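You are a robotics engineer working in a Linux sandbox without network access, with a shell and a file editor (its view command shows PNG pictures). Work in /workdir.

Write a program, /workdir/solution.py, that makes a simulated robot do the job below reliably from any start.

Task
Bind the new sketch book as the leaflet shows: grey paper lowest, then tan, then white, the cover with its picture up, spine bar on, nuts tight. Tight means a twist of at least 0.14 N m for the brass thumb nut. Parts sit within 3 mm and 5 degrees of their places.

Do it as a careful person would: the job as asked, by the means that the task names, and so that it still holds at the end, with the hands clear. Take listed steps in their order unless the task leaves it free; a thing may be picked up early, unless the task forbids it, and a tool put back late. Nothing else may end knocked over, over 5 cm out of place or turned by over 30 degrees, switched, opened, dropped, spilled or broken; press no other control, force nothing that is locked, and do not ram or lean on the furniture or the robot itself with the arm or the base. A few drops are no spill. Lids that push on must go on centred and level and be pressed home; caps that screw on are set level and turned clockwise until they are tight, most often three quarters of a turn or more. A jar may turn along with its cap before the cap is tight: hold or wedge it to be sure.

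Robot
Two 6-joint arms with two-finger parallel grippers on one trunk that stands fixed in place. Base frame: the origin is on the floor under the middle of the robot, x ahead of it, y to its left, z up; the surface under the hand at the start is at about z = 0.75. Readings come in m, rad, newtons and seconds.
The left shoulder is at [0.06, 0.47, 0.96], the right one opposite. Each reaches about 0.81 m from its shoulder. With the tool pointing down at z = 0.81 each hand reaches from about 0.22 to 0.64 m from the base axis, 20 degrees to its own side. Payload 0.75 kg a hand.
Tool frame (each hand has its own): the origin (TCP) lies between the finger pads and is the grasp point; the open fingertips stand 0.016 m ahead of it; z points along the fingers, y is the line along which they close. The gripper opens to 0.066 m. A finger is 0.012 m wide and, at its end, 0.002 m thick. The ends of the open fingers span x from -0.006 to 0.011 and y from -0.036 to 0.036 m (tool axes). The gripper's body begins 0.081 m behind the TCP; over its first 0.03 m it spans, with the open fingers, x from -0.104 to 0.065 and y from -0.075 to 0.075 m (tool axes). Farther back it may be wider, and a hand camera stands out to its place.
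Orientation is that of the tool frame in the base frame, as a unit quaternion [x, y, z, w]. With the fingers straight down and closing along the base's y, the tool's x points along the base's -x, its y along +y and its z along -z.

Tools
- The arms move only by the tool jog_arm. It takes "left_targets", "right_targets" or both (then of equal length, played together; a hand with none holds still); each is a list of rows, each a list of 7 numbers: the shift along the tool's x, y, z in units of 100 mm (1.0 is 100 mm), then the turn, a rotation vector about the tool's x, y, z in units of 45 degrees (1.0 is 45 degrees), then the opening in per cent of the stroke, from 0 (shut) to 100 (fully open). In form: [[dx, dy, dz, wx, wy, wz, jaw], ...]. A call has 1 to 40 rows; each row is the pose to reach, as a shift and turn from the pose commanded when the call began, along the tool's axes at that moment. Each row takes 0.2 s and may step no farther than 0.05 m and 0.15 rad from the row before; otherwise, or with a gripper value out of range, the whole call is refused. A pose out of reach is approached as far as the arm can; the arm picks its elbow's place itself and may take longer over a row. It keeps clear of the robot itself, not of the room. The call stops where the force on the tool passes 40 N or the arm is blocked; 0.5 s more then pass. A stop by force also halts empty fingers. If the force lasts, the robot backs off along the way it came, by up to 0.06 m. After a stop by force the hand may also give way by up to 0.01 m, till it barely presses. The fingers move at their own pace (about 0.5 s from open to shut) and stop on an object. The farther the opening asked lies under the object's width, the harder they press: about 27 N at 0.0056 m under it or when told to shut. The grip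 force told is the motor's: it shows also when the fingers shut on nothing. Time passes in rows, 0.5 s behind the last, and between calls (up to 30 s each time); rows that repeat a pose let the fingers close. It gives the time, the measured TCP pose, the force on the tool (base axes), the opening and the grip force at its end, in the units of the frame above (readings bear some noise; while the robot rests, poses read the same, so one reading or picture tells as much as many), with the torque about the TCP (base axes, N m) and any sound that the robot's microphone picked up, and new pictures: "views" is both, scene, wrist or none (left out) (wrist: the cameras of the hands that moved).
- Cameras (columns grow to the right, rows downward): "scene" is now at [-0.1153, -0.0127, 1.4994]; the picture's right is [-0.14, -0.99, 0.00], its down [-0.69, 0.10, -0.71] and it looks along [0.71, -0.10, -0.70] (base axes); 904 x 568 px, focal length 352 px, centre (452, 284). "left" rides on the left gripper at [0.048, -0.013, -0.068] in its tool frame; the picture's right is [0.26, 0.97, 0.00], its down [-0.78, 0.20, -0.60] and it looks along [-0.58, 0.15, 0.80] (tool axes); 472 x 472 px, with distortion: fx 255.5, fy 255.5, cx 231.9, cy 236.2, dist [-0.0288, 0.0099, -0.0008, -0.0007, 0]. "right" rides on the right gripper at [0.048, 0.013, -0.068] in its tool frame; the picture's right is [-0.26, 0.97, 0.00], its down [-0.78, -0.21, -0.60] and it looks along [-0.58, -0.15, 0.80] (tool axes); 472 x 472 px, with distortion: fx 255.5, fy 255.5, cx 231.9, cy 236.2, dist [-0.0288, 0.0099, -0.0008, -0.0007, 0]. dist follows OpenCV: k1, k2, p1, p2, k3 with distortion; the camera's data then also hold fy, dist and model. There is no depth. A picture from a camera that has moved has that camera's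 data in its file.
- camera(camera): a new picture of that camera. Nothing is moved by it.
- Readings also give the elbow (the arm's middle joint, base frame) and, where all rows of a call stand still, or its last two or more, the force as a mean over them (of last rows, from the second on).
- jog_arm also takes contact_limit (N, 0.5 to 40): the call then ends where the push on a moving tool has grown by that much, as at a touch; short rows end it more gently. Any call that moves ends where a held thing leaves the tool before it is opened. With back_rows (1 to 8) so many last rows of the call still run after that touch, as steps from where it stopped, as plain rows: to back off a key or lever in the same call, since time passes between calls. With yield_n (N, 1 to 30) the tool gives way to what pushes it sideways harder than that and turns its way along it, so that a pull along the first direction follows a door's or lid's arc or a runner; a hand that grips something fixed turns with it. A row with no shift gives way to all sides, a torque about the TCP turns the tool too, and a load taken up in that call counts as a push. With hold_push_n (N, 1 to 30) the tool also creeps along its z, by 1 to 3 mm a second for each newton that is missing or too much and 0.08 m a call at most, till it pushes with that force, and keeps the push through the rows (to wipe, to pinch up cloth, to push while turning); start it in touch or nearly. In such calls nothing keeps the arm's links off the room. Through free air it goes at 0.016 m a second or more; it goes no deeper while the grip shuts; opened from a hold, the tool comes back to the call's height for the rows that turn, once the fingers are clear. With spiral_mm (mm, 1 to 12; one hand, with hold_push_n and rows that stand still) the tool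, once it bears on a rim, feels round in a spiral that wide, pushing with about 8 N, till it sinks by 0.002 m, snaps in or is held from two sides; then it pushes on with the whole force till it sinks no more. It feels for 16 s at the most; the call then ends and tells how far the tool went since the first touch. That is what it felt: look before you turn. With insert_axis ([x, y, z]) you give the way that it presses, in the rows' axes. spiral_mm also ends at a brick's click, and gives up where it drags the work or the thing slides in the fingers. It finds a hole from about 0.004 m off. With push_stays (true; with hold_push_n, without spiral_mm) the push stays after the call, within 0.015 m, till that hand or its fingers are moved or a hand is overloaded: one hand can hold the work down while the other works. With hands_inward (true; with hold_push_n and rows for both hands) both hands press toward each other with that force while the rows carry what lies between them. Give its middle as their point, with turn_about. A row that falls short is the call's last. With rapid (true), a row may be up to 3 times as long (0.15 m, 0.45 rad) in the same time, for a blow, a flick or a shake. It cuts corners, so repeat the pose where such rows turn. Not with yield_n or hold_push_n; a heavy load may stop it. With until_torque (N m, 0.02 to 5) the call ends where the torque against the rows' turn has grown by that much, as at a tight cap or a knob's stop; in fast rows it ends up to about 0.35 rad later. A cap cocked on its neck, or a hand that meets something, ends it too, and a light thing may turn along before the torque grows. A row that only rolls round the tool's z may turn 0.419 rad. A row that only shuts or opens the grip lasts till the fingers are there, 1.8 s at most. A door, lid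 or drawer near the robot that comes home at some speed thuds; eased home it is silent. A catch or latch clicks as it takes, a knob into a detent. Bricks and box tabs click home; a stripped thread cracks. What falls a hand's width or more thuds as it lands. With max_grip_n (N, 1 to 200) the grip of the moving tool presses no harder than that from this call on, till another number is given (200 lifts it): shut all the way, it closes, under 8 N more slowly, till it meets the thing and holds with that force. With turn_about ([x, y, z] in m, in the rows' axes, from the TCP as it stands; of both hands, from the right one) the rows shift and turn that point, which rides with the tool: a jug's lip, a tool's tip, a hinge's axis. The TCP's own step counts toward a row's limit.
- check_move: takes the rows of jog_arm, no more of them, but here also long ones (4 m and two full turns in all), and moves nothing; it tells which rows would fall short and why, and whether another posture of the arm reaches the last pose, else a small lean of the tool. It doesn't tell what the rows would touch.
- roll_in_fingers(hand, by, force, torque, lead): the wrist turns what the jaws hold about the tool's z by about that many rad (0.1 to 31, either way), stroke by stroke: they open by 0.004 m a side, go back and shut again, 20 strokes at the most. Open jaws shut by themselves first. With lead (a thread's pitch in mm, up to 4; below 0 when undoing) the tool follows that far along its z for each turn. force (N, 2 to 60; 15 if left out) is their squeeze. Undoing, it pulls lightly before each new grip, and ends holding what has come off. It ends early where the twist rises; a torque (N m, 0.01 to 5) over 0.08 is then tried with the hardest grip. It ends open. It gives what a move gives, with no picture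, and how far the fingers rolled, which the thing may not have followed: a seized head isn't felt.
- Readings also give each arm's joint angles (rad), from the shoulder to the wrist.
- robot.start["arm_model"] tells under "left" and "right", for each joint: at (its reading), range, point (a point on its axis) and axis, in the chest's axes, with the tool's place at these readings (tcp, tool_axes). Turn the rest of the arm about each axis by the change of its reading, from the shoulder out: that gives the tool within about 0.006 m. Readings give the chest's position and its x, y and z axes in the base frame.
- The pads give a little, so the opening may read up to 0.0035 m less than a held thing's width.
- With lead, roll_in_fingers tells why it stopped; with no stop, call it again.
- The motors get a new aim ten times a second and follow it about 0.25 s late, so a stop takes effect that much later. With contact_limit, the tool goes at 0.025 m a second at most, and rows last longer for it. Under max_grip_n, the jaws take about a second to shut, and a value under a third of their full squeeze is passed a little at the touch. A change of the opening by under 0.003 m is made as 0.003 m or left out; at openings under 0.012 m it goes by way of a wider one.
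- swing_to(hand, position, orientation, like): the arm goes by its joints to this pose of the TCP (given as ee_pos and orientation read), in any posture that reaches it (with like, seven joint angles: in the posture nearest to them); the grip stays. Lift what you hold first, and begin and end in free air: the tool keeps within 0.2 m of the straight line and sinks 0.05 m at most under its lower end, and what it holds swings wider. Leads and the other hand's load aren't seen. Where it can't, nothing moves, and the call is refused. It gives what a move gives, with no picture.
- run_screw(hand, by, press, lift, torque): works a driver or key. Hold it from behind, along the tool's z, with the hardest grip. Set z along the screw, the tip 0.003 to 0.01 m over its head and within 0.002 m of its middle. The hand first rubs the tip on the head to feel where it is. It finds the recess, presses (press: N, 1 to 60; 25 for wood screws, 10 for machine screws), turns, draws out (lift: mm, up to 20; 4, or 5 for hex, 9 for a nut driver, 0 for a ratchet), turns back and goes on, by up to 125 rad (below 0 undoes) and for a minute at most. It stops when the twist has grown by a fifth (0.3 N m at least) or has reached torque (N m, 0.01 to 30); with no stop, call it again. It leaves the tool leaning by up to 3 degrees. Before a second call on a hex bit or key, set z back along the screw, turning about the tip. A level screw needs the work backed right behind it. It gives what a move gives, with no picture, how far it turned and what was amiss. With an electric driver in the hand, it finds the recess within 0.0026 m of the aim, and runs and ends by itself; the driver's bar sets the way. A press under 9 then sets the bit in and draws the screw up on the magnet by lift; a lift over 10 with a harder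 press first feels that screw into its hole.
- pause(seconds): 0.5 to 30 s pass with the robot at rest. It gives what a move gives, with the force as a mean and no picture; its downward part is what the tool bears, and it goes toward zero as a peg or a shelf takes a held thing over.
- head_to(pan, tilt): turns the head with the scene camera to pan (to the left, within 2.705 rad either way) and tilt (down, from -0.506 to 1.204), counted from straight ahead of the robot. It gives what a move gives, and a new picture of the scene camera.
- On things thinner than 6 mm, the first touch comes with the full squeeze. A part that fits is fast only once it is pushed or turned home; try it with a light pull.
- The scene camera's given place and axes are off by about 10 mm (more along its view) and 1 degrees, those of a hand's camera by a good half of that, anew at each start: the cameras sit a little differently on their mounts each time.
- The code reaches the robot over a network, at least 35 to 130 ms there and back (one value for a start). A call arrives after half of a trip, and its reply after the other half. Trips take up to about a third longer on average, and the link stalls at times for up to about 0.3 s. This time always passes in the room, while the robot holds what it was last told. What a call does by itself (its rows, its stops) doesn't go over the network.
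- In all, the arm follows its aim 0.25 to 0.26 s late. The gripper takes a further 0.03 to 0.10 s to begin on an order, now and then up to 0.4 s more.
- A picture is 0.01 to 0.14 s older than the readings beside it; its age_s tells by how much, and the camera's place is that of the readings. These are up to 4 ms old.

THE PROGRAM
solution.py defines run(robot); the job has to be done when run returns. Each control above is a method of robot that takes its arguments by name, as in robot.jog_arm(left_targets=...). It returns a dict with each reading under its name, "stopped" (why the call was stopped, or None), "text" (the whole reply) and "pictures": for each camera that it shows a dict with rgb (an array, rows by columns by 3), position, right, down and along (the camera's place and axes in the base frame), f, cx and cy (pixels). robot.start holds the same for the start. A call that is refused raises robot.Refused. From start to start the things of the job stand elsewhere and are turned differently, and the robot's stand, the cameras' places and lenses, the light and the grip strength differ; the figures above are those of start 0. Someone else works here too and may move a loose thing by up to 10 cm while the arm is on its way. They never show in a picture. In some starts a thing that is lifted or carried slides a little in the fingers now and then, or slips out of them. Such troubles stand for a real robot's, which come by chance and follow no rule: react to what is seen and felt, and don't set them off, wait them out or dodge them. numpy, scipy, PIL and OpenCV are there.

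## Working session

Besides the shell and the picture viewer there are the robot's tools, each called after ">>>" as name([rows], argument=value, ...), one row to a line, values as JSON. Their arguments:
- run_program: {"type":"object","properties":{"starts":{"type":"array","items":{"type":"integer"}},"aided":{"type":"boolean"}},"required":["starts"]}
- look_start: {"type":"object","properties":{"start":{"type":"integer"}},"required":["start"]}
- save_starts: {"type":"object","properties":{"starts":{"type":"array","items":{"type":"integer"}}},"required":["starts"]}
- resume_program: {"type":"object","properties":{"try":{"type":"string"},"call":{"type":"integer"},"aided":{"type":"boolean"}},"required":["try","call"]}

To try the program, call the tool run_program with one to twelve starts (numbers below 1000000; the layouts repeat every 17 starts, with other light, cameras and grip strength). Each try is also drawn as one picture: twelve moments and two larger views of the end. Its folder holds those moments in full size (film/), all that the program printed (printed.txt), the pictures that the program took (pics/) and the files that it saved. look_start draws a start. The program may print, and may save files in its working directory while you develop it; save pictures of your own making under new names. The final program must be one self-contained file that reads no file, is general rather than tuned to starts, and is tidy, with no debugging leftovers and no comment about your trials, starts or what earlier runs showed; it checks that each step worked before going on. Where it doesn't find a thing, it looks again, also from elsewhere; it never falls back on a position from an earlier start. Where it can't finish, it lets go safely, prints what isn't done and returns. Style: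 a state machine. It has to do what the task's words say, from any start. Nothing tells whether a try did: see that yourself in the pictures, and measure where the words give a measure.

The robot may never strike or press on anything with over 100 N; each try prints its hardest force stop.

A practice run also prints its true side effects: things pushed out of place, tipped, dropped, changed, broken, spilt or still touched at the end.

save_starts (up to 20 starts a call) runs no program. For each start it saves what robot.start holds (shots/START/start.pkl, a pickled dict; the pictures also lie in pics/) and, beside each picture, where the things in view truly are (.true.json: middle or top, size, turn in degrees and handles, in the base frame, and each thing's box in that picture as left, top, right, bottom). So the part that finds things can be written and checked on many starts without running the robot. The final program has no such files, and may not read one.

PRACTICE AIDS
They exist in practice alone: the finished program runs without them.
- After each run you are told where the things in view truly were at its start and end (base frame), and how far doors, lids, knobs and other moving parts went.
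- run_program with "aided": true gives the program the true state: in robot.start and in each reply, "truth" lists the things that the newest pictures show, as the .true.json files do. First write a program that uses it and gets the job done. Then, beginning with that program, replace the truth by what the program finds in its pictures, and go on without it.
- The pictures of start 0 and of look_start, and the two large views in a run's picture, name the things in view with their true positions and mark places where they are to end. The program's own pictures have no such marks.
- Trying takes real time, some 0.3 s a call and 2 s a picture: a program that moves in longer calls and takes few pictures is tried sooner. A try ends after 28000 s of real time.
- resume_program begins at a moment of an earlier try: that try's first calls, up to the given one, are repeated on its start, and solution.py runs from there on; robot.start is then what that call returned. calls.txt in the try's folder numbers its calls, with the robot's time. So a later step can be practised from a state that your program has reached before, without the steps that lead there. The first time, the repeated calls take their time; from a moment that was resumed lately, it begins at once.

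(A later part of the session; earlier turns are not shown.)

```bash
cd /workdir; cat src/d_model.py; cat dev/x20.py; cat dev/x2.py; cat dev/z_debug.py; cat dev/mk.sh dev/res.sh
```

```text
# ------------------------------------------------------------------ the kit
# The board's frame: origin on the board's top under the middle of the jig,
# x away from the robot, y towards the posts, z up.

WOOD, BEECH, WALNUT = (165, 148, 112), (160, 122, 88), (120, 82, 65)
DARK, BRASS, RUBBER = (50, 50, 56), (150, 115, 30), (45, 45, 45)

TABLE_Z, BACK_Z, WALL_Z, TIP_Z = -0.012, 0.027, 0.0315, 0.060
POST_X, POST_Y, POST_R, HOLE_R = (-0.047, 0.0, 0.047), 0.081, 0.0024, 0.0033
RACK_X, RACK_Z, SLOTS_Y = -0.010, 0.005, (-0.205, -0.250, -0.2935, -0.340)
RACK_PLAY = spread([0.002, 0.002, 0.003], [1, 0.7, 0.7])

BOARD = [
    block((-0.170, 0.350), (-0.385, 0.315), (TABLE_Z, 0), WOOD),
    block((-0.0762, 0.0762), (-0.0494, 0.1033), (0, 0.024), BEECH),
    block((-0.0763, 0.0763), (0.0955, 0.1037), (0.024, WALL_Z), BEECH),
    *(block((s * 0.0685, s * 0.0763), (-0.048, 0.1037), (0.024, WALL_Z), BEECH) for s in (-1, 1)),
    *(block((x - 0.005, x + 0.005), (0.150, 0.200), (0, 0.010), BEECH) for x in (-0.034, 0.014)),
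]
TABLE = block((-0.20, 0.60), (-1.2, 0.6), (-0.04, TABLE_Z), (155, 162, 165))
LEAFLET = Solid(shifted(0.155, -0.035) @ turned(Y, 23.5) @ shifted(0.001, 0, 0.145),
                (0.002, 0.42, 0.29), (195, 195, 198))
SURROUNDINGS = [
    TABLE, LEAFLET,
    *(block((x - 0.0067, x + 0.0067), (-0.3535, -0.1915), (0, 0.031), WALNUT) for x in (-0.0335, 0.0135)),
    # the jig's inner faces lie in shadow
    block((-0.0684, 0.0684), (0.0952, 0.0954), (0.024, WALL_Z), DARK),
    *(block((s * 0.0682, s * 0.0684), (-0.048, 0.0954), (0.024, WALL_Z), DARK) for s in (-1, 1)),
    block((-0.0684, 0.0684), (-0.048, 0.0954), (0.024, 0.0242), DARK),
]
BACK_COVER = block((-0.0675, 0.0675), (-0.095, 0.095), (0.024, BACK_Z), DARK)


def posts(low, high, places=POST_X):
    return [Solid(shifted(x, POST_Y, (low + high) / 2), (2 * POST_R, 2 * POST_R, high - low), BRASS, True)
            for x in places]


@dataclass
class Part:
    """A flat part with three holes. Its frame: origin under the middle hole, z up, x along the holes."""
    name: str
    size: tuple
    colour: tuple
    hole_y: float              # of the holes, from the part's middle
    grip: tuple = ()           # of the fingers on a plate: how far from its edge, and y from its holes

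    @property
    def solid(self):
        holes = tuple((x, self.hole_y, HOLE_R) for x in POST_X)
        return Solid(shifted(0, -self.hole_y, self.size[2] / 2), self.size, self.colour, holes=holes)

    @property
    def corner(self):
        """Where the free end meets the edge that is to be nearest to the robot."""
        return np.array([-self.size[0] / 2, -self.hole_y - self.size[1] / 2])

    @property
    def flipped(self):
        """The part turned over in its place, with its holes where they were."""
        return shifted(z=self.size[2]) @ turned(Y, 180)

    def hold_at(self, place, degrees):
        """The tool's pose that holds a plate by its faces. At 0 degrees the fingers point towards the holes."""
        return shifted(*place, self.size[2] / 2) @ turned(Z, degrees) @ pose(R=np.c_[-X, Z, Y])

    @property
    def hold(self):
        """The hold with which a plate goes onto the posts."""
        return self.hold_at((self.corner[0] + self.grip[0], self.grip[1]), -63)

    def makeshift_holds(self):
        """Holds along the two edges at the corner, from where the fingers can slide to the proper one."""
        for edge, inwards in ((X, 0), (Y, -90)):
            for along, turn in itertools.product(np.arange(0.015, edge @ self.size - 0.01, 0.02), range(-45, 46, 15)):
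                T = self.hold_at(self.corner + along * edge[:2], inwards + turn) @ shifted(z=0.008)
                tips = apply(T, 0.016 * Z)[:2] - self.corner
                if min(*tips, *(self.size[:2] - tips)) > 0.012:
                    yield T

    def face(self):
        """A grid of points over the part."""
        axes = [np.linspace(-length / 2, length / 2, 9) for length in self.size[:2]]
        return apply(self.solid.place, np.stack(np.meshgrid(*axes, 0), -1).reshape(-1, 3))

    def in_rack(self, slot_y):
        above_foot = self.size[1] / 2 - self.hole_y
        return shifted(RACK_X, slot_y - self.size[2] / 2, RACK_Z + above_foot) @ turned(X, -90)


GREY = Part("grey paper", (0.131, 0.186, 0.005), (130, 132, 140), 0.079, (0.016, -0.125))
TAN = Part("tan paper", (0.131, 0.186, 0.005), (170, 138, 88), 0.079, (0.016, -0.125))
WHITE = Part("white paper", (0.131, 0.186, 0.005), (195, 195, 193), 0.079, (0.016, -0.125))
COVER = Part("front cover", (0.135, 0.190, 0.003), DARK, 0.081, (0.036, -0.126))
BAR = Part("spine bar", (0.135, 0.024, 0.008), WALNUT, 0.0)
PICTURE = block((-0.0357, 0.0357), (-0.1435, -0.0434), (0.003, 0.0034), (190, 200, 210))    # in the cover's frame
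PLATES = (GREY, TAN, WHITE, COVER)
PARTS = (*PLATES, BAR)

# The nut's frame: origin in its middle, z towards its closed top.
NUT = [Solid(shifted(z=0.0021), (0.0198, 0.0198, 0.0076), BRASS, True, ((0, 0, 0.0094),)),
       Solid(shifted(z=-0.00385), (0.0128, 0.0128, 0.0043), BRASS, True, ((0, 0, 0.0028),))]
NUT_RESTS = {0: 0.006, 40: 0.009, 85: 0.010, 180: 0.006}    # how a nut can lie: its lean -> height of its middle


class Finger:
    """One finger in the tool's frame, as a convex solid with three edges that show well."""
    CORNERS = np.array([[0.0092, 0, 0.016], [-0.0006, 0, 0.016], [-0.0189, 0.0049, -0.035],
                        [0.0092, 0.002, 0.016], [0.0149, 0.0139, -0.012], [0.0200, 0.0246, -0.037],
                        [0.0200, 0.0051, -0.037], [-0.0189, 0.0246, -0.035]])
    round, colour = False, RUBBER

    def __init__(self, corners):
        self.corners = corners

    @classmethod
    def pair(cls, width):
        return [cls((cls.CORNERS + [0, width / 2, 0]) * [1, side, 1]) for side in (-1, 1)]

    def at(self, T):
        return Finger(apply(T, self.corners))

    def hit(self, rays):
        planes = ConvexHull(self.corners).equations
        towards = rays @ planes[:, :3].T + 1e-12
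        reach = -planes[:, 3] / towards
        depth = np.where(towards < 0, reach, 0).max(1)
        depth[depth > np.where(towards > 0, reach, np.inf).min(1)] = np.inf
        return depth, np.zeros_like(rays)

    def outline(self, eye, step=0.0005):
        points, ways = [], []
        for a, b in self.corners[[[0, 1], [1, 2], [3, 4]]]:
            s = np.arange(2 * step, norm(b - a) - 2 * step, step)
            points.append(a + s[:, None] * unit(b - a))
            ways.append(np.tile(unit(b - a) * step, (len(s), 1)))
        return np.vstack(points), np.vstack(ways), np.zeros(sum(map(len, points)), bool)


@functools.cache
def hand_skin(width):
    """Points on the outside of the fingers, the camera, the gripper's body and the wrist, in the tool's frame."""
    share = np.linspace(0, 1, 12)[:, None]
    points = [a + share * (b - a) for finger in Finger.pair(width)
              for a, b in itertools.combinations(finger.corners, 2)]
    for x, y, z in (((-0.025, 0.025), width / 2 + 0.03, (-0.055, -0.045)),
                    ((-0.03, 0.03), width / 2 + 0.04, (-0.081, -0.06)),
                    ((0.03, 0.065), 0.03, (-0.111, -0.057)), ((-0.04, 0.04), 0.075, (-0.111, -0.081)),
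                    ((-0.108, 0), 0.04, (-0.17, -0.078)), ((-0.14, -0.11), 0.04, (-0.18, -0.10)),
                    ((-0.04, 0.04), 0.04, (-0.24, -0.111))):
        axes = [np.linspace(low, high, 2 + int((high - low) / 0.012)) for low, high in (x, (-y, y), z)]
        points.append(np.stack(np.meshgrid(*axes), -1).reshape(-1, 3))
    return np.vstack(points)


def run(robot):
    job=Job(robot); DBG['link']=job.link; truth_hook()
    t=job.link.call('camera',camera='scene')['truth']; c={x['name'][:4]:np.array(x['centre']) for x in t}
    n=[norm((c.get(p.name[:4],c['back'])-c['back'])[:2])<0.01 for p in PLATES].index(False)
    for part in PLATES[:n]: job.stack.append(part.solid.at(shifted(0,POST_Y,job.stack_z)))
    job.rack={p.name:p.in_rack(SLOTS_Y[s]) for p,s in list(zip(PLATES,(1,3,0,2)))[n+1:]}
    DBG['show']=(job.part.name[:4],); n=len(job.stack)
    global debug_stop
    debug_stop=lambda s: len(job.stack)>n or job.troubles>4
    try: job.run()
    finally: dump()
def run(robot):
    job=Job(robot); DBG['link']=job.link; truth_hook()
    try: job.run()
    finally: dump()
import pickle,time,os
np.set_printoptions(precision=4,suppress=True,linewidth=170)
def tw(T):
    t=to_twist(T); return '[%s | %s]'%(' '.join('%.1f'%x for x in t[:3]*1000),' '.join('%.1f'%x for x in t[3:]/DEG))
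DBG=dict(n=0,fits=[],link=None,moves=[])
_view=Link.view
def view_(self,camera):
    v=_view(self,camera); DBG['n']+=1; v.n=DBG['n']; v.cam=camera; DBG['link']=self
    pickle.dump(dict(rgb=v.rgb,focal=v.focal,centre=v.centre,dist=v.dist,pose=v.pose),open('v%03d.pkl'%v.n,'wb')); return v
Link.view=view_
_call=Link.call
def call_(self,name,**kw):
    DBG['calls']=DBG.get('calls',0)+1
    r=_call(self,name,**kw)
    if r.get('stopped'): say('   STOPPED',name,r['stopped'])
    if name=='jog_arm' and 'out of reach' in r['text']: say('   SHORT',[l[:170] for l in r['text'].split('\n') if 'out of reach' in l])
    if 'sound' in r['text'] or 'heard' in r['text']: say('   SOUND',[l for l in r['text'].split('\n') if 'sound' in l or 'heard' in l])
    return r
Link.call=call_
_locate=locate
def plain(s): return (s.corners,) if isinstance(s,Finger) else (s.place,s.size,s.colour,s.round,s.holes)
def locate(view,model,others,guess,sigma,*a,**k):
    fit=_locate(view,model,others,guess,sigma,*a,**k)
    n=getattr(view,'n',0)
    if not hasattr(view,'saved'):
        view.saved=True; pickle.dump(dict(rgb=view.rgb,focal=view.focal,centre=view.centre,dist=view.dist,pose=view.pose),open('v%03d.pkl'%n,'wb'))
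    DBG['fits'].append(dict(n=n,model=[plain(s) for s in model],others=[plain(s) for s in others],guess=guess,sigma=sigma,pose=view.pose,place=fit.place.copy(),share=fit.share,mask=np.packbits(view.mask),a=a,k=k))
    if True: (print if DBG.get('verbose',False) else DBG.setdefault('log',[]).append)('    fit %d v%d %s %d solids share %.2f n %d cost %.1f moved %s'%(len(DBG['fits'])-1,n,getattr(view,'cam','')[:1],len(model),fit.share,fit.count,fit.cost,tw(inv(guess)@fit.place)))
    return fit
_play=Hand.play
def play_(self,commands):
    q0,c0=self.angles,self.command.copy(); r=_play(self,commands)
    DBG['moves'].append(dict(side=self.side,q0=q0,c0=c0,q=self.angles,c=self.command.copy(),n=len(commands),t=self.link.now['time_s'],w=self.width)); return r
Hand.play=play_
def dump():
    open('log.txt','w').write('\n'.join(DBG.get('log',[]))+'\n')
    pickle.dump(DBG.get('truths',{}),open('truths.pkl','wb')); pickle.dump(DBG['fits'],open('fits.pkl','wb')); pickle.dump(DBG['moves'],open('moves.pkl','wb'))
def say(*a): DBG.setdefault('log',[]).append(' '.join(map(str,('[%d %.0fs]'%(DBG.get('calls',0),DBG['link'].now['time_s'] if DBG['link'] else 0),*a))))
def debug_stop(state):
    DBG['nstates']=DBG.get('nstates',0)+1
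    if state.__name__ in DBG.get('until',()) or DBG['nstates']>=DBG.get('maxn',9999):
        save_state(state.__self__,state.__name__); return True
def report(self,what):
    h,n=self.left,self.link.now
    say('  ',what,'tip',((inv(self.on_post(self.post,0))@h.tool@shifted(z=0.016))[:3,3]*1000).round(1),'lean %.1f'%lean(h.tool@DOWN),'j6 %.2f'%h.angles[5],'w %.1f'%(h.width*1000),n['left_finger_force'],'F',n['left_wrist_force'],'Tz %.2f'%np.dot(n['left_torque'],-h.tool[:3,2]))
def state_of(job):
    return dict(book=job.book,rack=job.rack,stack=[plain(p) for p in job.stack],held=job.held,hands={h.side:{k:v for k,v in h.__dict__.items() if k!='link'} for h in(job.left,job.right)},extra={k:v for k,v in job.__dict__.items() if k not in('link','left','right','book','rack','stack','held') and not callable(v)})
def restore(job,s):
    job.book,job.rack,job.held=s['book'],s['rack'],s['held']; job.stack=[Solid(*t) for t in s['stack']]
    job.__dict__.update(s['extra'])
    for h in(job.left,job.right): h.__dict__.update(s['hands'][h.side])
def save_state(job,name):
    pickle.dump((state_of(job),name),open('state%03d.pkl'%DBG.get('calls',0),'wb'))
def truth_hook():
    call=Link.call
    def c2(self,name,**kw):
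        r=call(self,name,**kw)
        if name=='camera' and r.get('truth') and DBG.get('truth',True):
            DBG.setdefault('truths',{})[DBG['n']+1]=r['truth']
            say('     truth',' '.join('%s%s y%s t%s'%(x['name'][:4],x['centre'],x['yaw'],x['tilt']) for x in r['truth'] if x['name'][:4] in DBG.get('show',('bras','back','spin'))))
        return r
    Link.call=c2
#!/bin/bash
cd /workdir; cat src/[a-y]_*.py "$@" > solution.py; python dev/lint.py; python -c "exec(open('solution.py').read())"
#!/bin/bash
# res.sh RUN CALL [FROM] [UNTIL] [MAXN]
cd /workdir; python dev/embed.py $1 $2; echo "FROM='$3'; UNTIL='$4'.split(','); MAXN=${5:-999}" >> dev/st.py; dev/mk.sh dev/z_debug.py dev/st.py dev/x3.py
```

View /workdir/runs/107_start133/film.png

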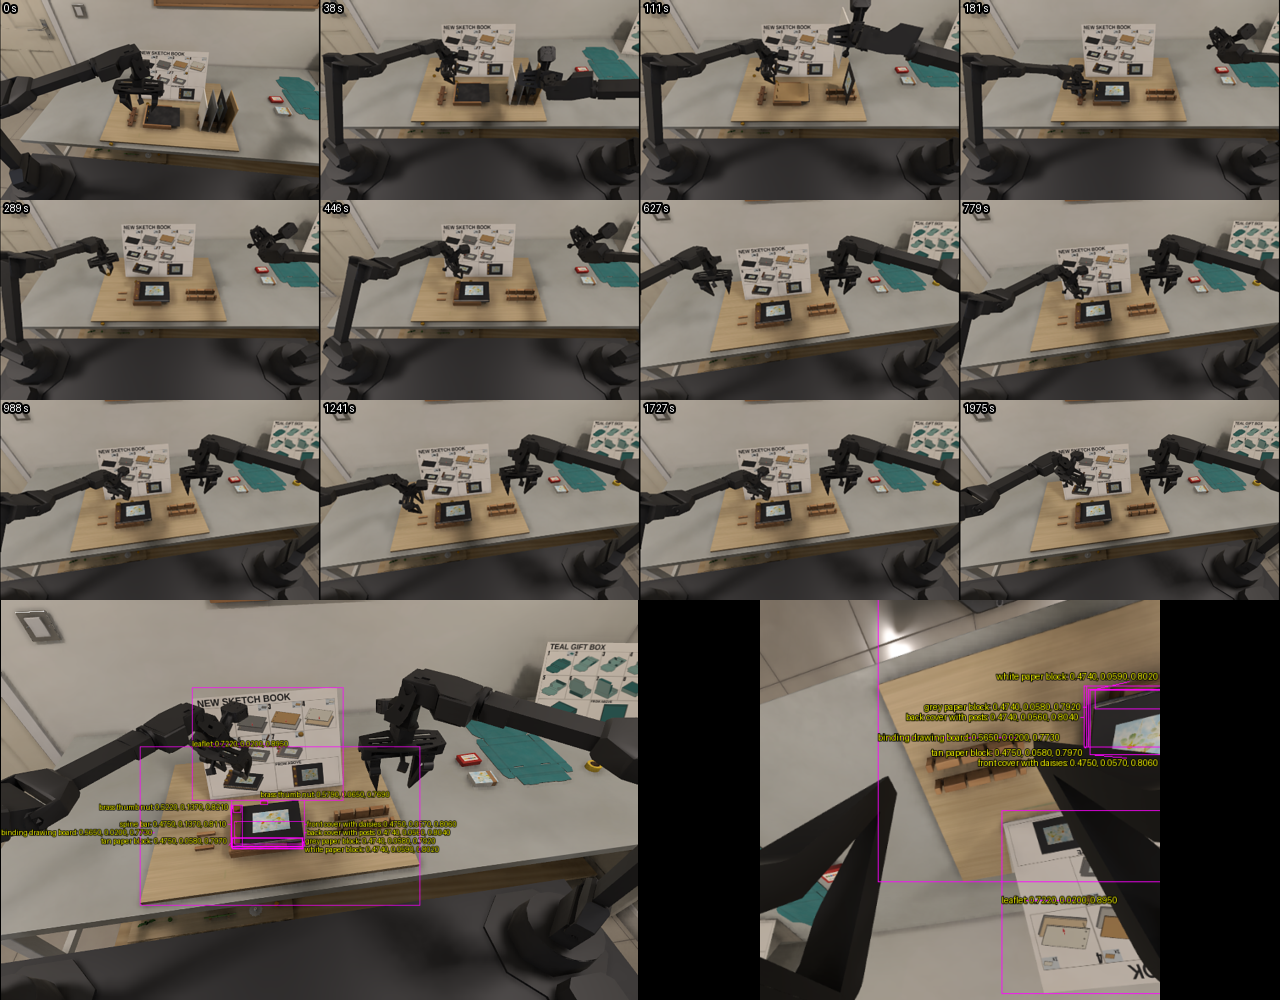

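```bash
cd /workdir; grep -n -i "stop\|left the\|thud\|sound" runs/107_start133/calls.txt | cut -c1-220 | head -20; sed -n 1,5p runs/107_start133/calls.txt | cut -c1-200; wc -l runs/107_start133/calls.txt; ls runs/107_start133/pics | head -5; ls runs/107_start133/pics | wc -l; cat runs/107_start136/printed.txt | cut -c1-120 | uniq -c
```

```text
1 0.8 s jog_arm
2 4.2 s jog_arm
3 5.0 s jog_arm
4 6.4 s jog_arm
5 7.6 s head_to
1027 runs/107_start133/calls.txt
000_left.json
000_left.png
000_right.json
000_right.png
000_scene.json
734
      1 turn_nut: the nut isn't seen on its post
      2 study_nut: a nut isn't where it was seen
      1 study_nut: the hand has no room to look at a nut
      7 study_nut: a nut isn't where it was seen
      1 study_nut: the hand has no room to look at a nut
      7 study_nut: a nut isn't where it was seen
      1 study_nut: the hand has no room to look at a nut
      3 study_nut: a nut isn't where it was seen
      1 study_nut: the hand has no room to look at a nut
      2 study_nut: a nut isn't where it was seen
      1 Not done: 1 of the nuts aren't tight.
```

```bash
cd /workdir; python - <<'E'
import re
L=[l.split() for l in open('runs/107_start133/calls.txt')]
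n=0
for l in L:
    if l[3]=='camera': n+=1
    if 270<float(l[1])<700 and l[3]!='jog_arm': print(l[0],l[1],l[3][:4],n,end=' | ')
E
echo; ls runs/107_start133/pics | sed -n 7,16p
```

```text
197 278.0 came 67 | 199 279.6 came 68 | 207 286.5 came 69 | 210 292.1 came 70 | 213 295.0 came 71 | 215 296.9 came 72 | 217 298.5 came 73 | 219 300.0 came 74 | 221 301.4 came 75 | 226 307.8 came 76 | 236 323.7 came 77 | 245 339.3 came 78 | 252 352.8 came 79 | 259 365.4 came 80 | 266 378.3 came 81 | 273 391.6 came 82 | 281 404.2 came 83 | 307 429.7 came 84 | 310 436.5 came 85 | 312 438.6 came 86 | 315 444.0 came 87 | 319 449.4 came 88 | 323 470.9 came 89 | 326 477.5 came 90 | 328 479.5 came 91 | 330 482.7 came 92 | 333 488.0 came 93 | 337 495.8 came 94 | 341 505.7 came 95 | 343 507.2 came 96 | 346 510.0 came 97 | 353 524.7 came 98 | 356 531.1 came 99 | 358 533.2 came 100 | 360 536.4 came 101 | 362 539.4 came 102 | 364 542.5 came 103 | 366 545.8 came 104 | 368 548.5 came 105 | 370 554.4 came 106 | 373 561.7 came 107 | 377 567.4 came 108 | 381 574.9 came 109 | 383 576.5 came 110 | 386 579.0 came 111 | 394 595.1 head 111 | 395 595.2 came 112 | 396 596.0 came 113 | 397 596.2 came 114 | 399 599.8 came 115 | 401 602.5 came 116 | 403 605.1 came 117 | 405 608.2 came 118 | 407 610.2 came 119 | 409 612.8 came 120 | 412 618.1 came 121 | 415 624.6 came 122 | 417 626.5 came 123 | 419 629.7 came 124 | 421 632.7 came 125 | 423 635.7 came 126 | 425 638.9 came 127 | 427 641.5 came 128 | 429 647.3 came 129 | 432 654.8 came 130 | 436 660.5 came 131 | 440 681.3 came 132 | 443 687.9 came 133 | 445 689.8 came 134 | 447 693.0 came 135 | 449 695.8 came 136 | 451 698.8 came 137 | 
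006_scene.json
006_scene.png
007_scene.json
007_scene.png
008_left.json
008_left.png
009_right.json
009_right.png
011_right.json
011_right.png
```

```bash
cd /workdir; cat > dev/mont.py <<'E'
import sys,glob,cv2,numpy as np
run,cols,scale=sys.argv[1],int(sys.argv[2]),float(sys.argv[3])
ims=[]
for n in sys.argv[4:]:
    f=glob.glob(f'runs/{run}/pics/{int(n):03d}_*.png')
    if not f: print('no',n); continue
    im=cv2.resize(cv2.imread(f[0]),(int(472*scale),int(472*scale)),interpolation=cv2.INTER_AREA)
    cv2.putText(im,n,(3,14),0,0.5,(0,255,255),1); ims.append(im)
while len(ims)%cols: ims.append(0*ims[0])
cv2.imwrite('v/a.png',np.vstack([np.hstack(ims[i:i+cols]) for i in range(0,len(ims),cols)]))
E
ls runs/107_start133/pics | grep png | awk -F_ '$1>305 && $1<392' | tr '\n' ' '; python dev/mont.py 107_start133 5 0.62 311 313 316 320 324 327 329 331 334 338 342 344 347 354 357 359 361 363 365 367
```

```text
312_left.png 321_left.png 348_left.png 351_left.png 353_left.png 356_left.png 361_left.png 366_left.png 369_left.png 371_left.png 373_left.png 376_left.png 381_left.png 385_left.png 387_left.png 390_left.png no 311
no 313
no 316
no 320
no 324
no 327
no 329
no 331
no 334
no 338
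no 342
no 344
no 347
no 354
no 357
no 359
no 363
no 365
no 367
```

View /workdir/v/a.png

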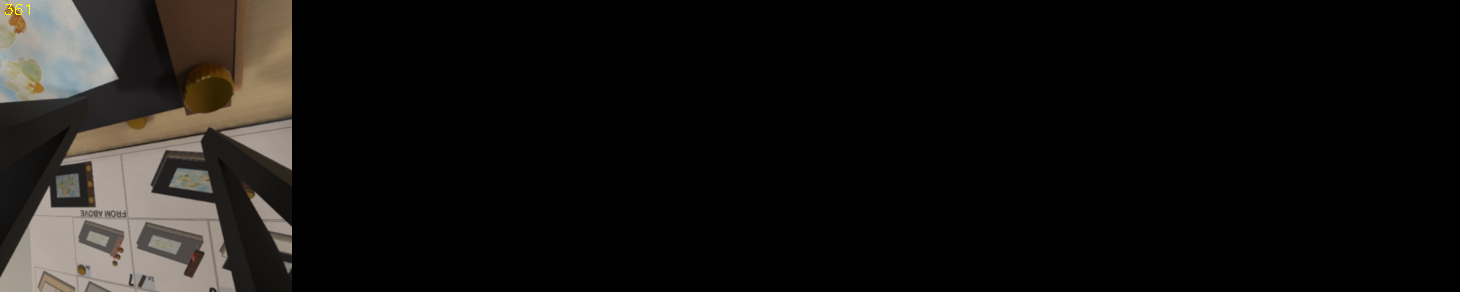

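```bash
cd /workdir; cat > dev/mont.py <<'E'
import sys,glob,cv2,numpy as np
run,cols,scale=sys.argv[1],int(sys.argv[2]),float(sys.argv[3])
F=[f for f in sorted(glob.glob(f'runs/{run}/pics/*.png'),key=lambda f:int(f.split('/')[-1].split('_')[0])) if '/000_' not in f][1:]
C=[l.split()[0] for l in open(f'runs/{run}/calls.txt') if l.split()[3]=='camera' or l.split()[3]=='head_to'][1:]
print(len(F),len(C))
ims=[]
for n in sys.argv[4:]:
    lo,hi=(n.split('-')*2)[:2]
    for f,c in zip(F,C):
        if int(lo)<=int(c)<=int(hi):
            im=cv2.resize(cv2.imread(f),(int(472*scale),int(472*scale)),interpolation=cv2.INTER_AREA)
            cv2.putText(im,c,(3,14),0,0.5,(0,255,255),1); ims.append(im)
while len(ims)%cols: ims.append(0*ims[0])
cv2.imwrite('v/a.png',np.vstack([np.hstack(ims[i:i+cols]) for i in range(0,len(ims),cols)]))
E
python dev/mont.py 107_start133 6 0.55 310-386
```

```text
363 363
```

View /workdir/v/a.png

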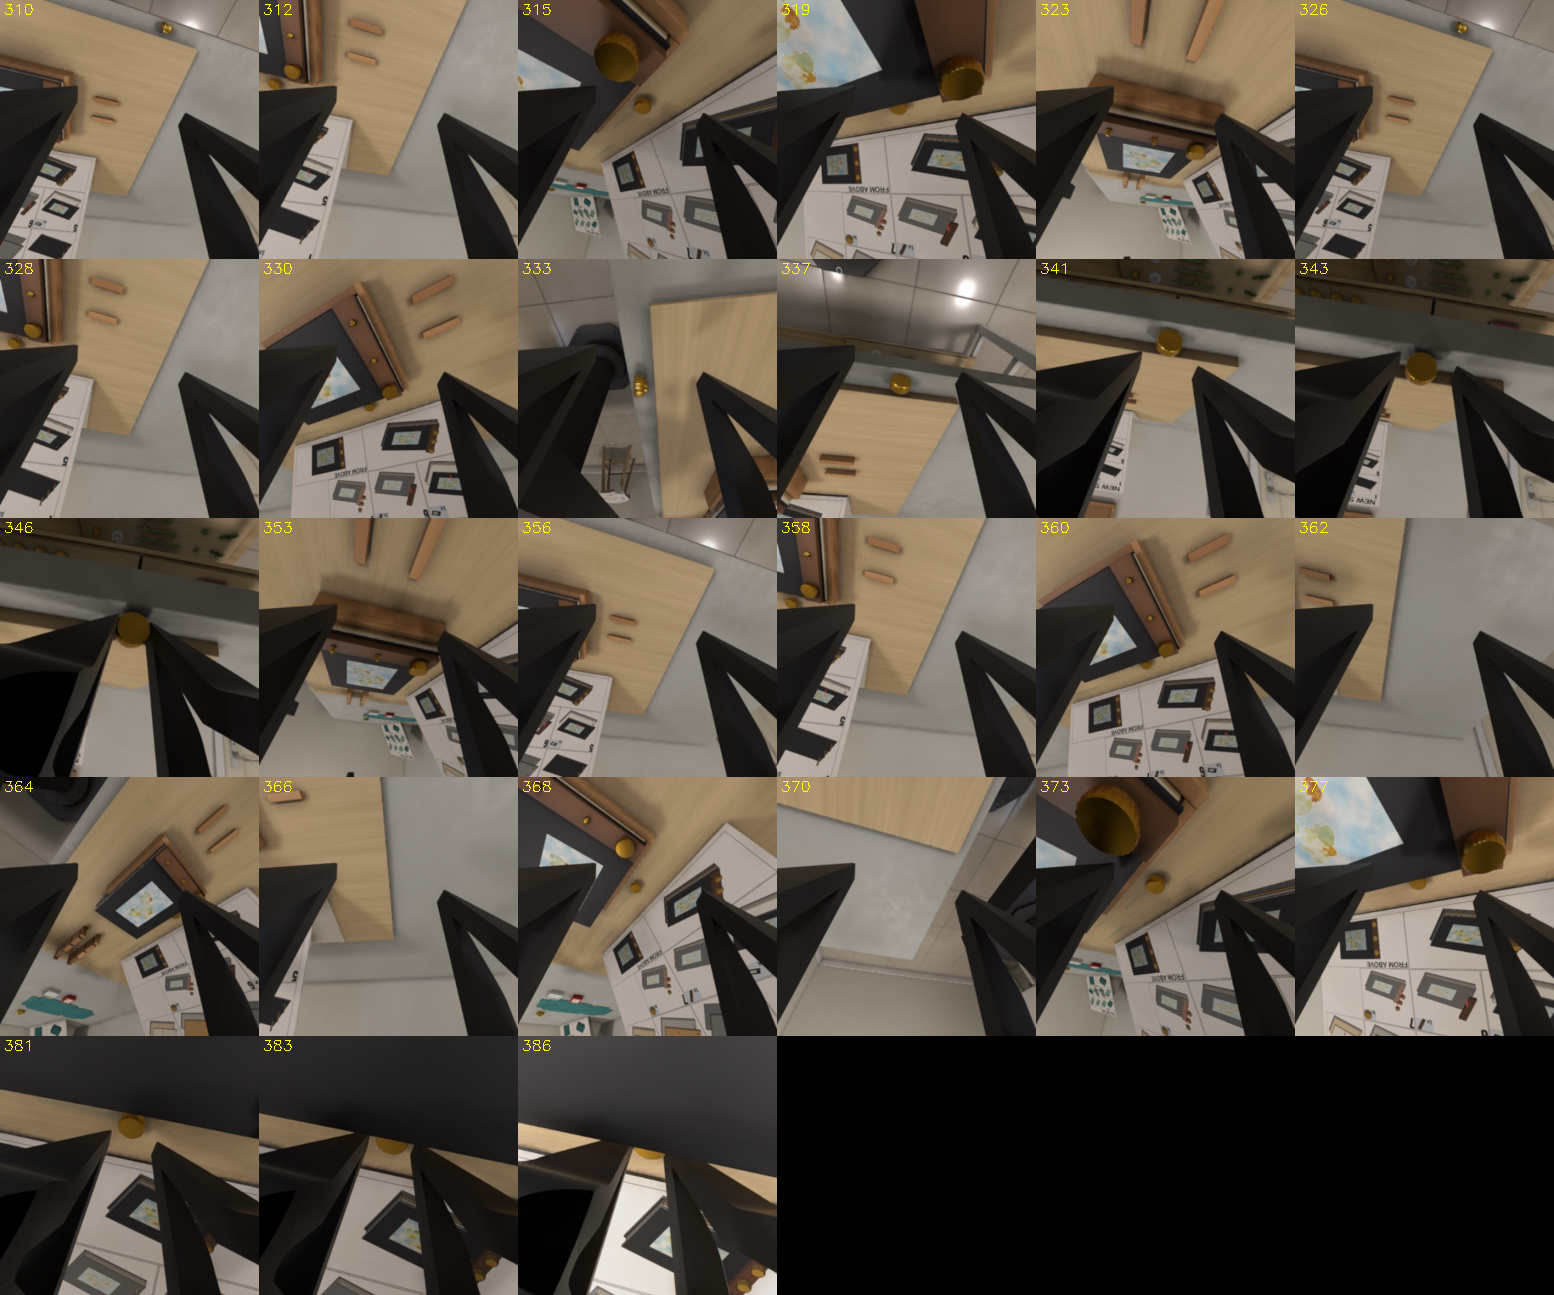

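```bash
cd /workdir; python dev/mont.py 107_start133 6 0.55 160-222; awk '$1>=160 && $1<=215 {printf "%s %s %s | ", $1,$2,substr($4,1,3)}' runs/107_start133/calls.txt
```

```text
363 363
160 206.5 jog | 161 206.6 cam | 162 210.8 jog | 163 212.2 jog | 164 212.3 cam | 165 214.3 jog | 166 219.1 jog | 167 220.5 jog | 168 220.6 cam | 169 224.1 jog | 170 227.0 jog | 171 229.2 jog | 172 229.3 cam | 173 230.4 jog | 174 230.5 cam | 175 232.0 jog | 176 234.7 jog | 177 236.2 jog | 178 237.4 jog | 179 244.6 jog | 180 245.6 jog | 181 245.7 cam | 182 247.6 jog | 183 252.2 jog | 184 252.3 cam | 185 254.2 jog | 186 254.3 cam | 187 257.8 jog | 188 259.4 jog | 189 259.5 cam | 190 261.9 jog | 191 267.1 jog | 192 268.9 jog | 193 269.0 cam | 194 273.0 jog | 195 275.6 jog | 196 277.9 jog | 197 278.0 cam | 198 279.5 jog | 199 279.6 cam | 200 280.7 jog | 201 281.6 jog | 202 282.3 jog | 203 283.4 jog | 204 284.2 jog | 205 285.0 jog | 206 286.4 jog | 207 286.5 cam | 208 289.4 jog | 209 292.0 jog | 210 292.1 cam | 211 293.9 jog | 212 294.9 jog | 213 295.0 cam | 214 296.8 jog | 215 296.9 cam | 
```

View /workdir/v/a.png

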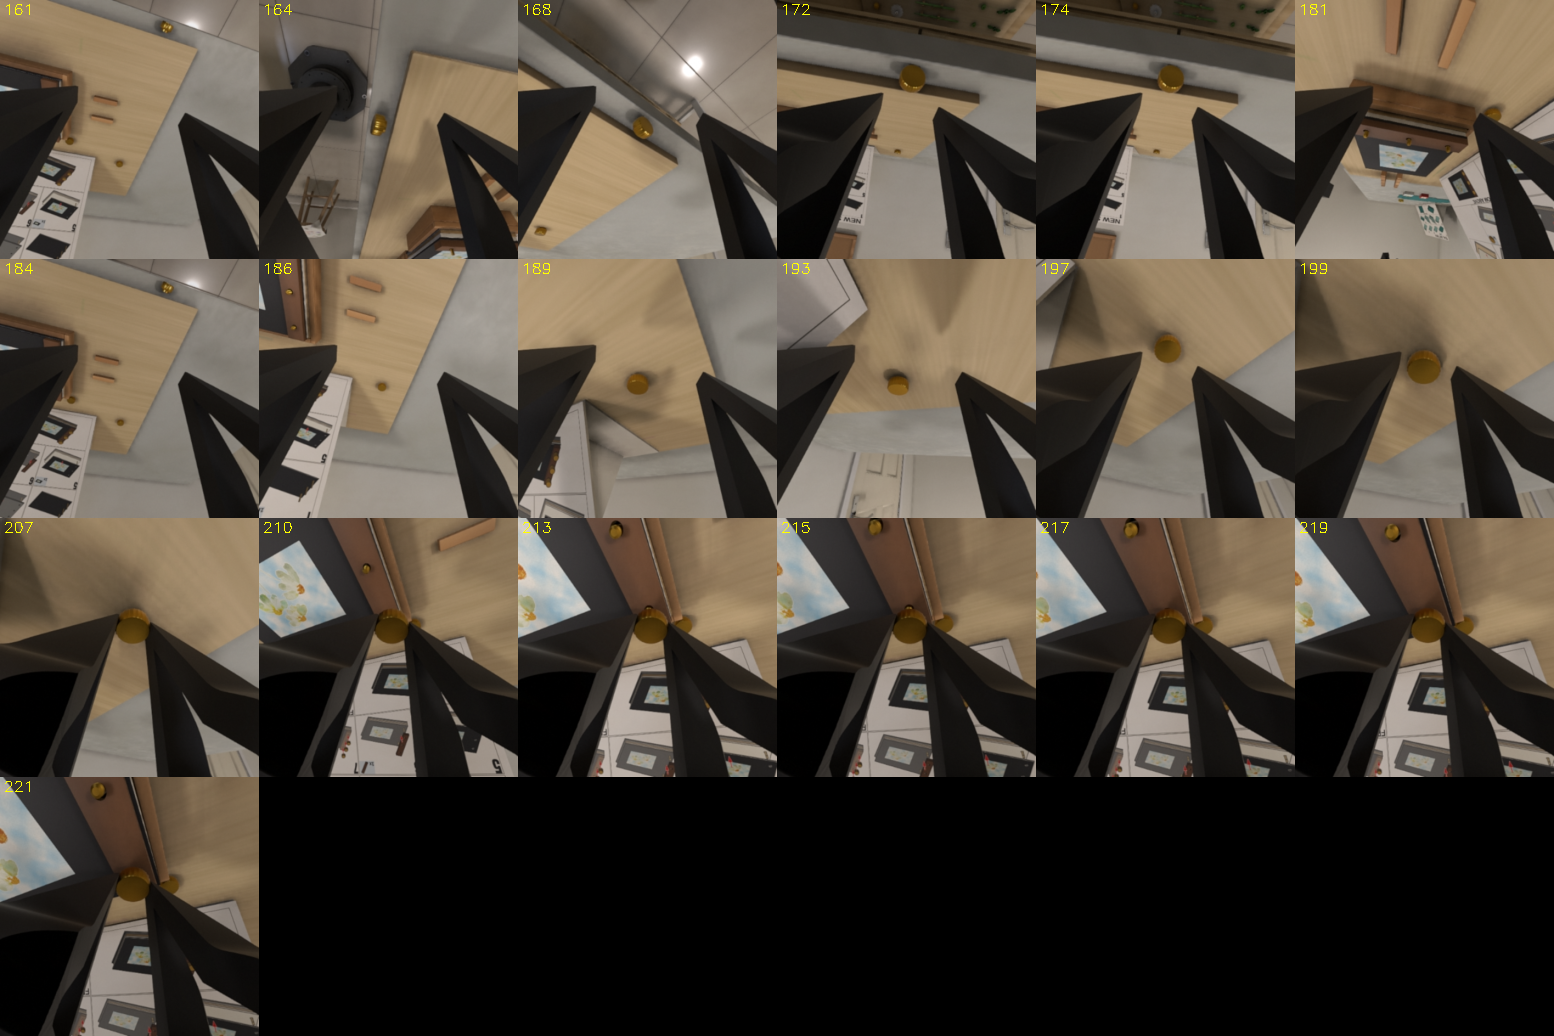

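```bash
cd /workdir; awk '$4=="camera" {printf "%s:%d ", $1,$2}' runs/107_start136/calls.txt | cut -c300-1800
```

```text
81 135:188 136:189 138:190 140:192 142:193 144:195 146:196 152:205 154:210 157:216 161:224 165:233 167:234 171:238 174:243 177:246 179:248 181:249 183:251 187:254 189:255 191:257 193:258 195:260 199:264 204:276 207:283 209:285 211:288 214:292 218:299 222:308 224:310 232:317 235:321 238:324 240:325 242:327 244:328 247:330 253:336 264:352 272:366 279:379 287:392 294:405 302:418 309:430 329:450 332:457 334:459 336:462 339:467 343:473 346:480 348:482 350:485 353:491 357:499 361:507 363:508 366:511 369:516 372:519 374:521 376:522 378:523 383:529 391:542 399:556 409:573 417:587 425:600 432:613 440:626 455:643 458:650 460:652 462:655 465:659 469:666 472:672 474:674 476:678 478:681 481:686 485:692 488:699 490:701 493:706 497:712 500:719 502:721 504:724 507:728 511:735 514:741 516:743 518:747 521:751 525:757 528:764 530:766 532:769 534:773 537:777 541:784 544:790 546:792 548:795 551:800 555:806 558:813 560:815 562:818 565:822 569:829 572:836 574:838 576:841 579:845 583:852 586:858 588:860 590:864 592:867 595:872 599:879 602:885 604:887 606:891 609:895 613:901 616:908 618:910 620:914 623:918 627:925 630:931 632:933 634:937 637:941 641:948 644:954 646:956 648:960 650:963 653:967 657:974 660:981 662:983 664:987 667:991 671:997 674:1004 676:1006 678:1010 681:1014 685:1020 688:1027 690:1029 692:1032 695:1037 699:1043 702:1050 704:1052 706:1055 708:1059 711:1063 715:1070 718:1077 720:1079 722:1082 725:1086 729:1093 732:1099 734:1101 736:1105 739:1109 743:1115 746:1122 748:1124 750:1128 753:1
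```

View /workdir/runs/107_start136/film.png

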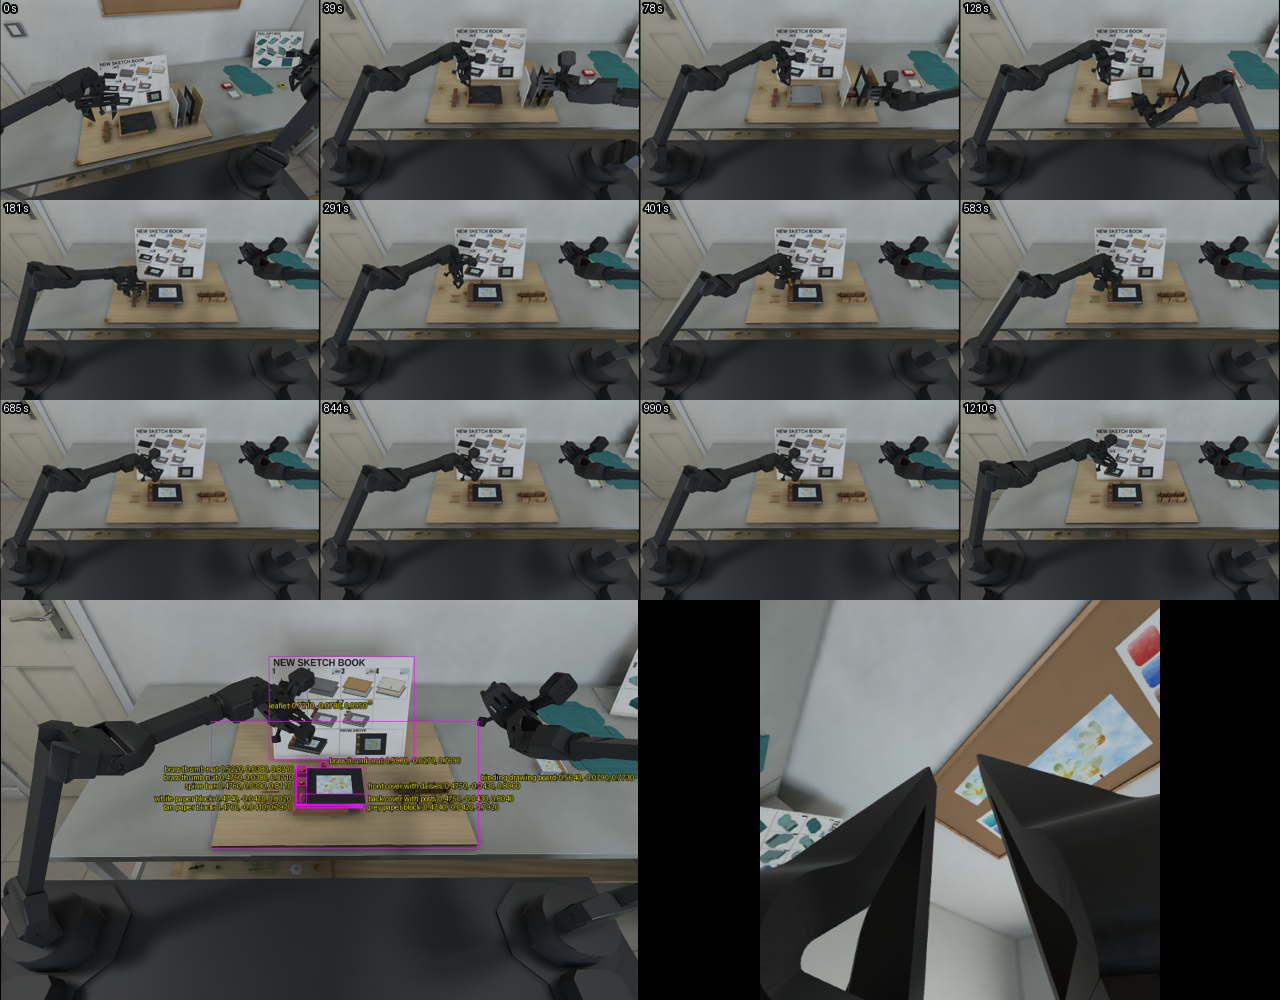

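```bash
cd /workdir; python dev/mont.py 107_start136 6 0.55 183-211 458-483
```

```text
246 246
```

View /workdir/v/a.png

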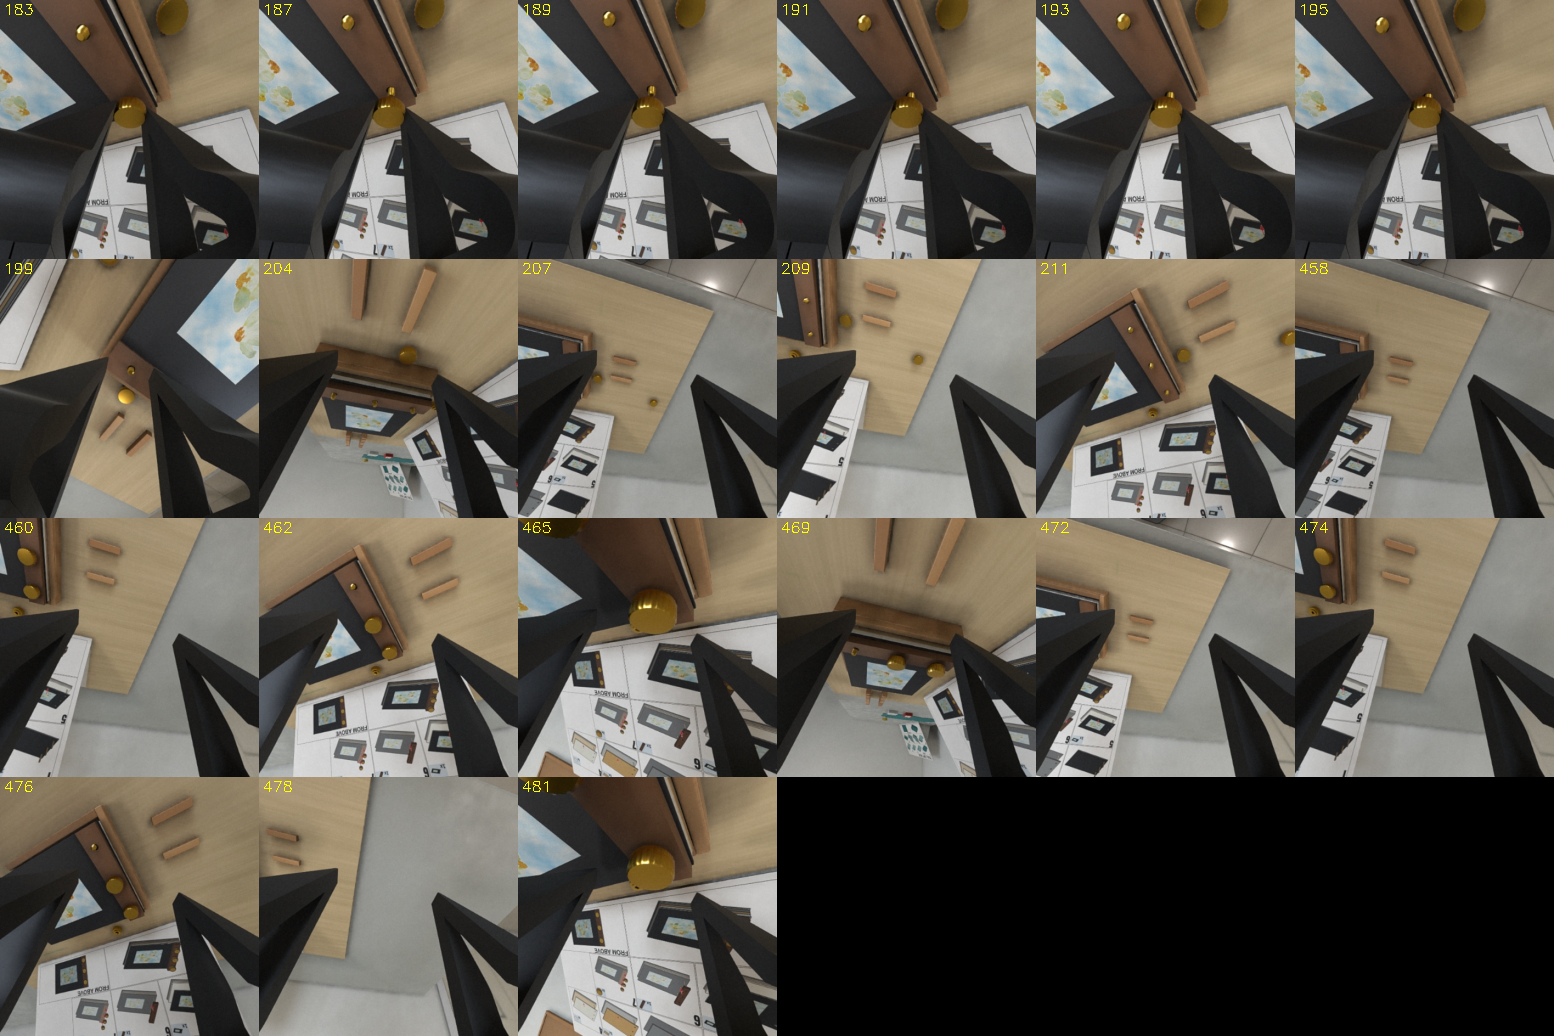

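```bash
cd /workdir; python - <<'E'
import glob,cv2,numpy as np
run='107_start136'
F=[f for f in sorted(glob.glob(f'runs/{run}/pics/*.png'),key=lambda f:int(f.split('/')[-1].split('_')[0])) if '/000_' not in f][1:]
C=[int(l.split()[0]) for l in open(f'runs/{run}/calls.txt') if l.split()[3] in('camera','head_to')][1:]
ims=[]
for f,c in zip(F,C):
    if c in (174,177,179,181,183,187,189,191,193,195,240,247):
        im=cv2.imread(f)[130:280,165:315]; im=cv2.resize(im,None,fx=2.5,fy=2.5,interpolation=cv2.INTER_CUBIC); cv2.putText(im,str(c),(3,14),0,0.5,(0,255,255),1); ims.append(im)
cv2.imwrite('v/a.png',np.vstack([np.hstack(ims[i:i+4]) for i in range(0,12,4)]))
E
```

```text
(no output)
```

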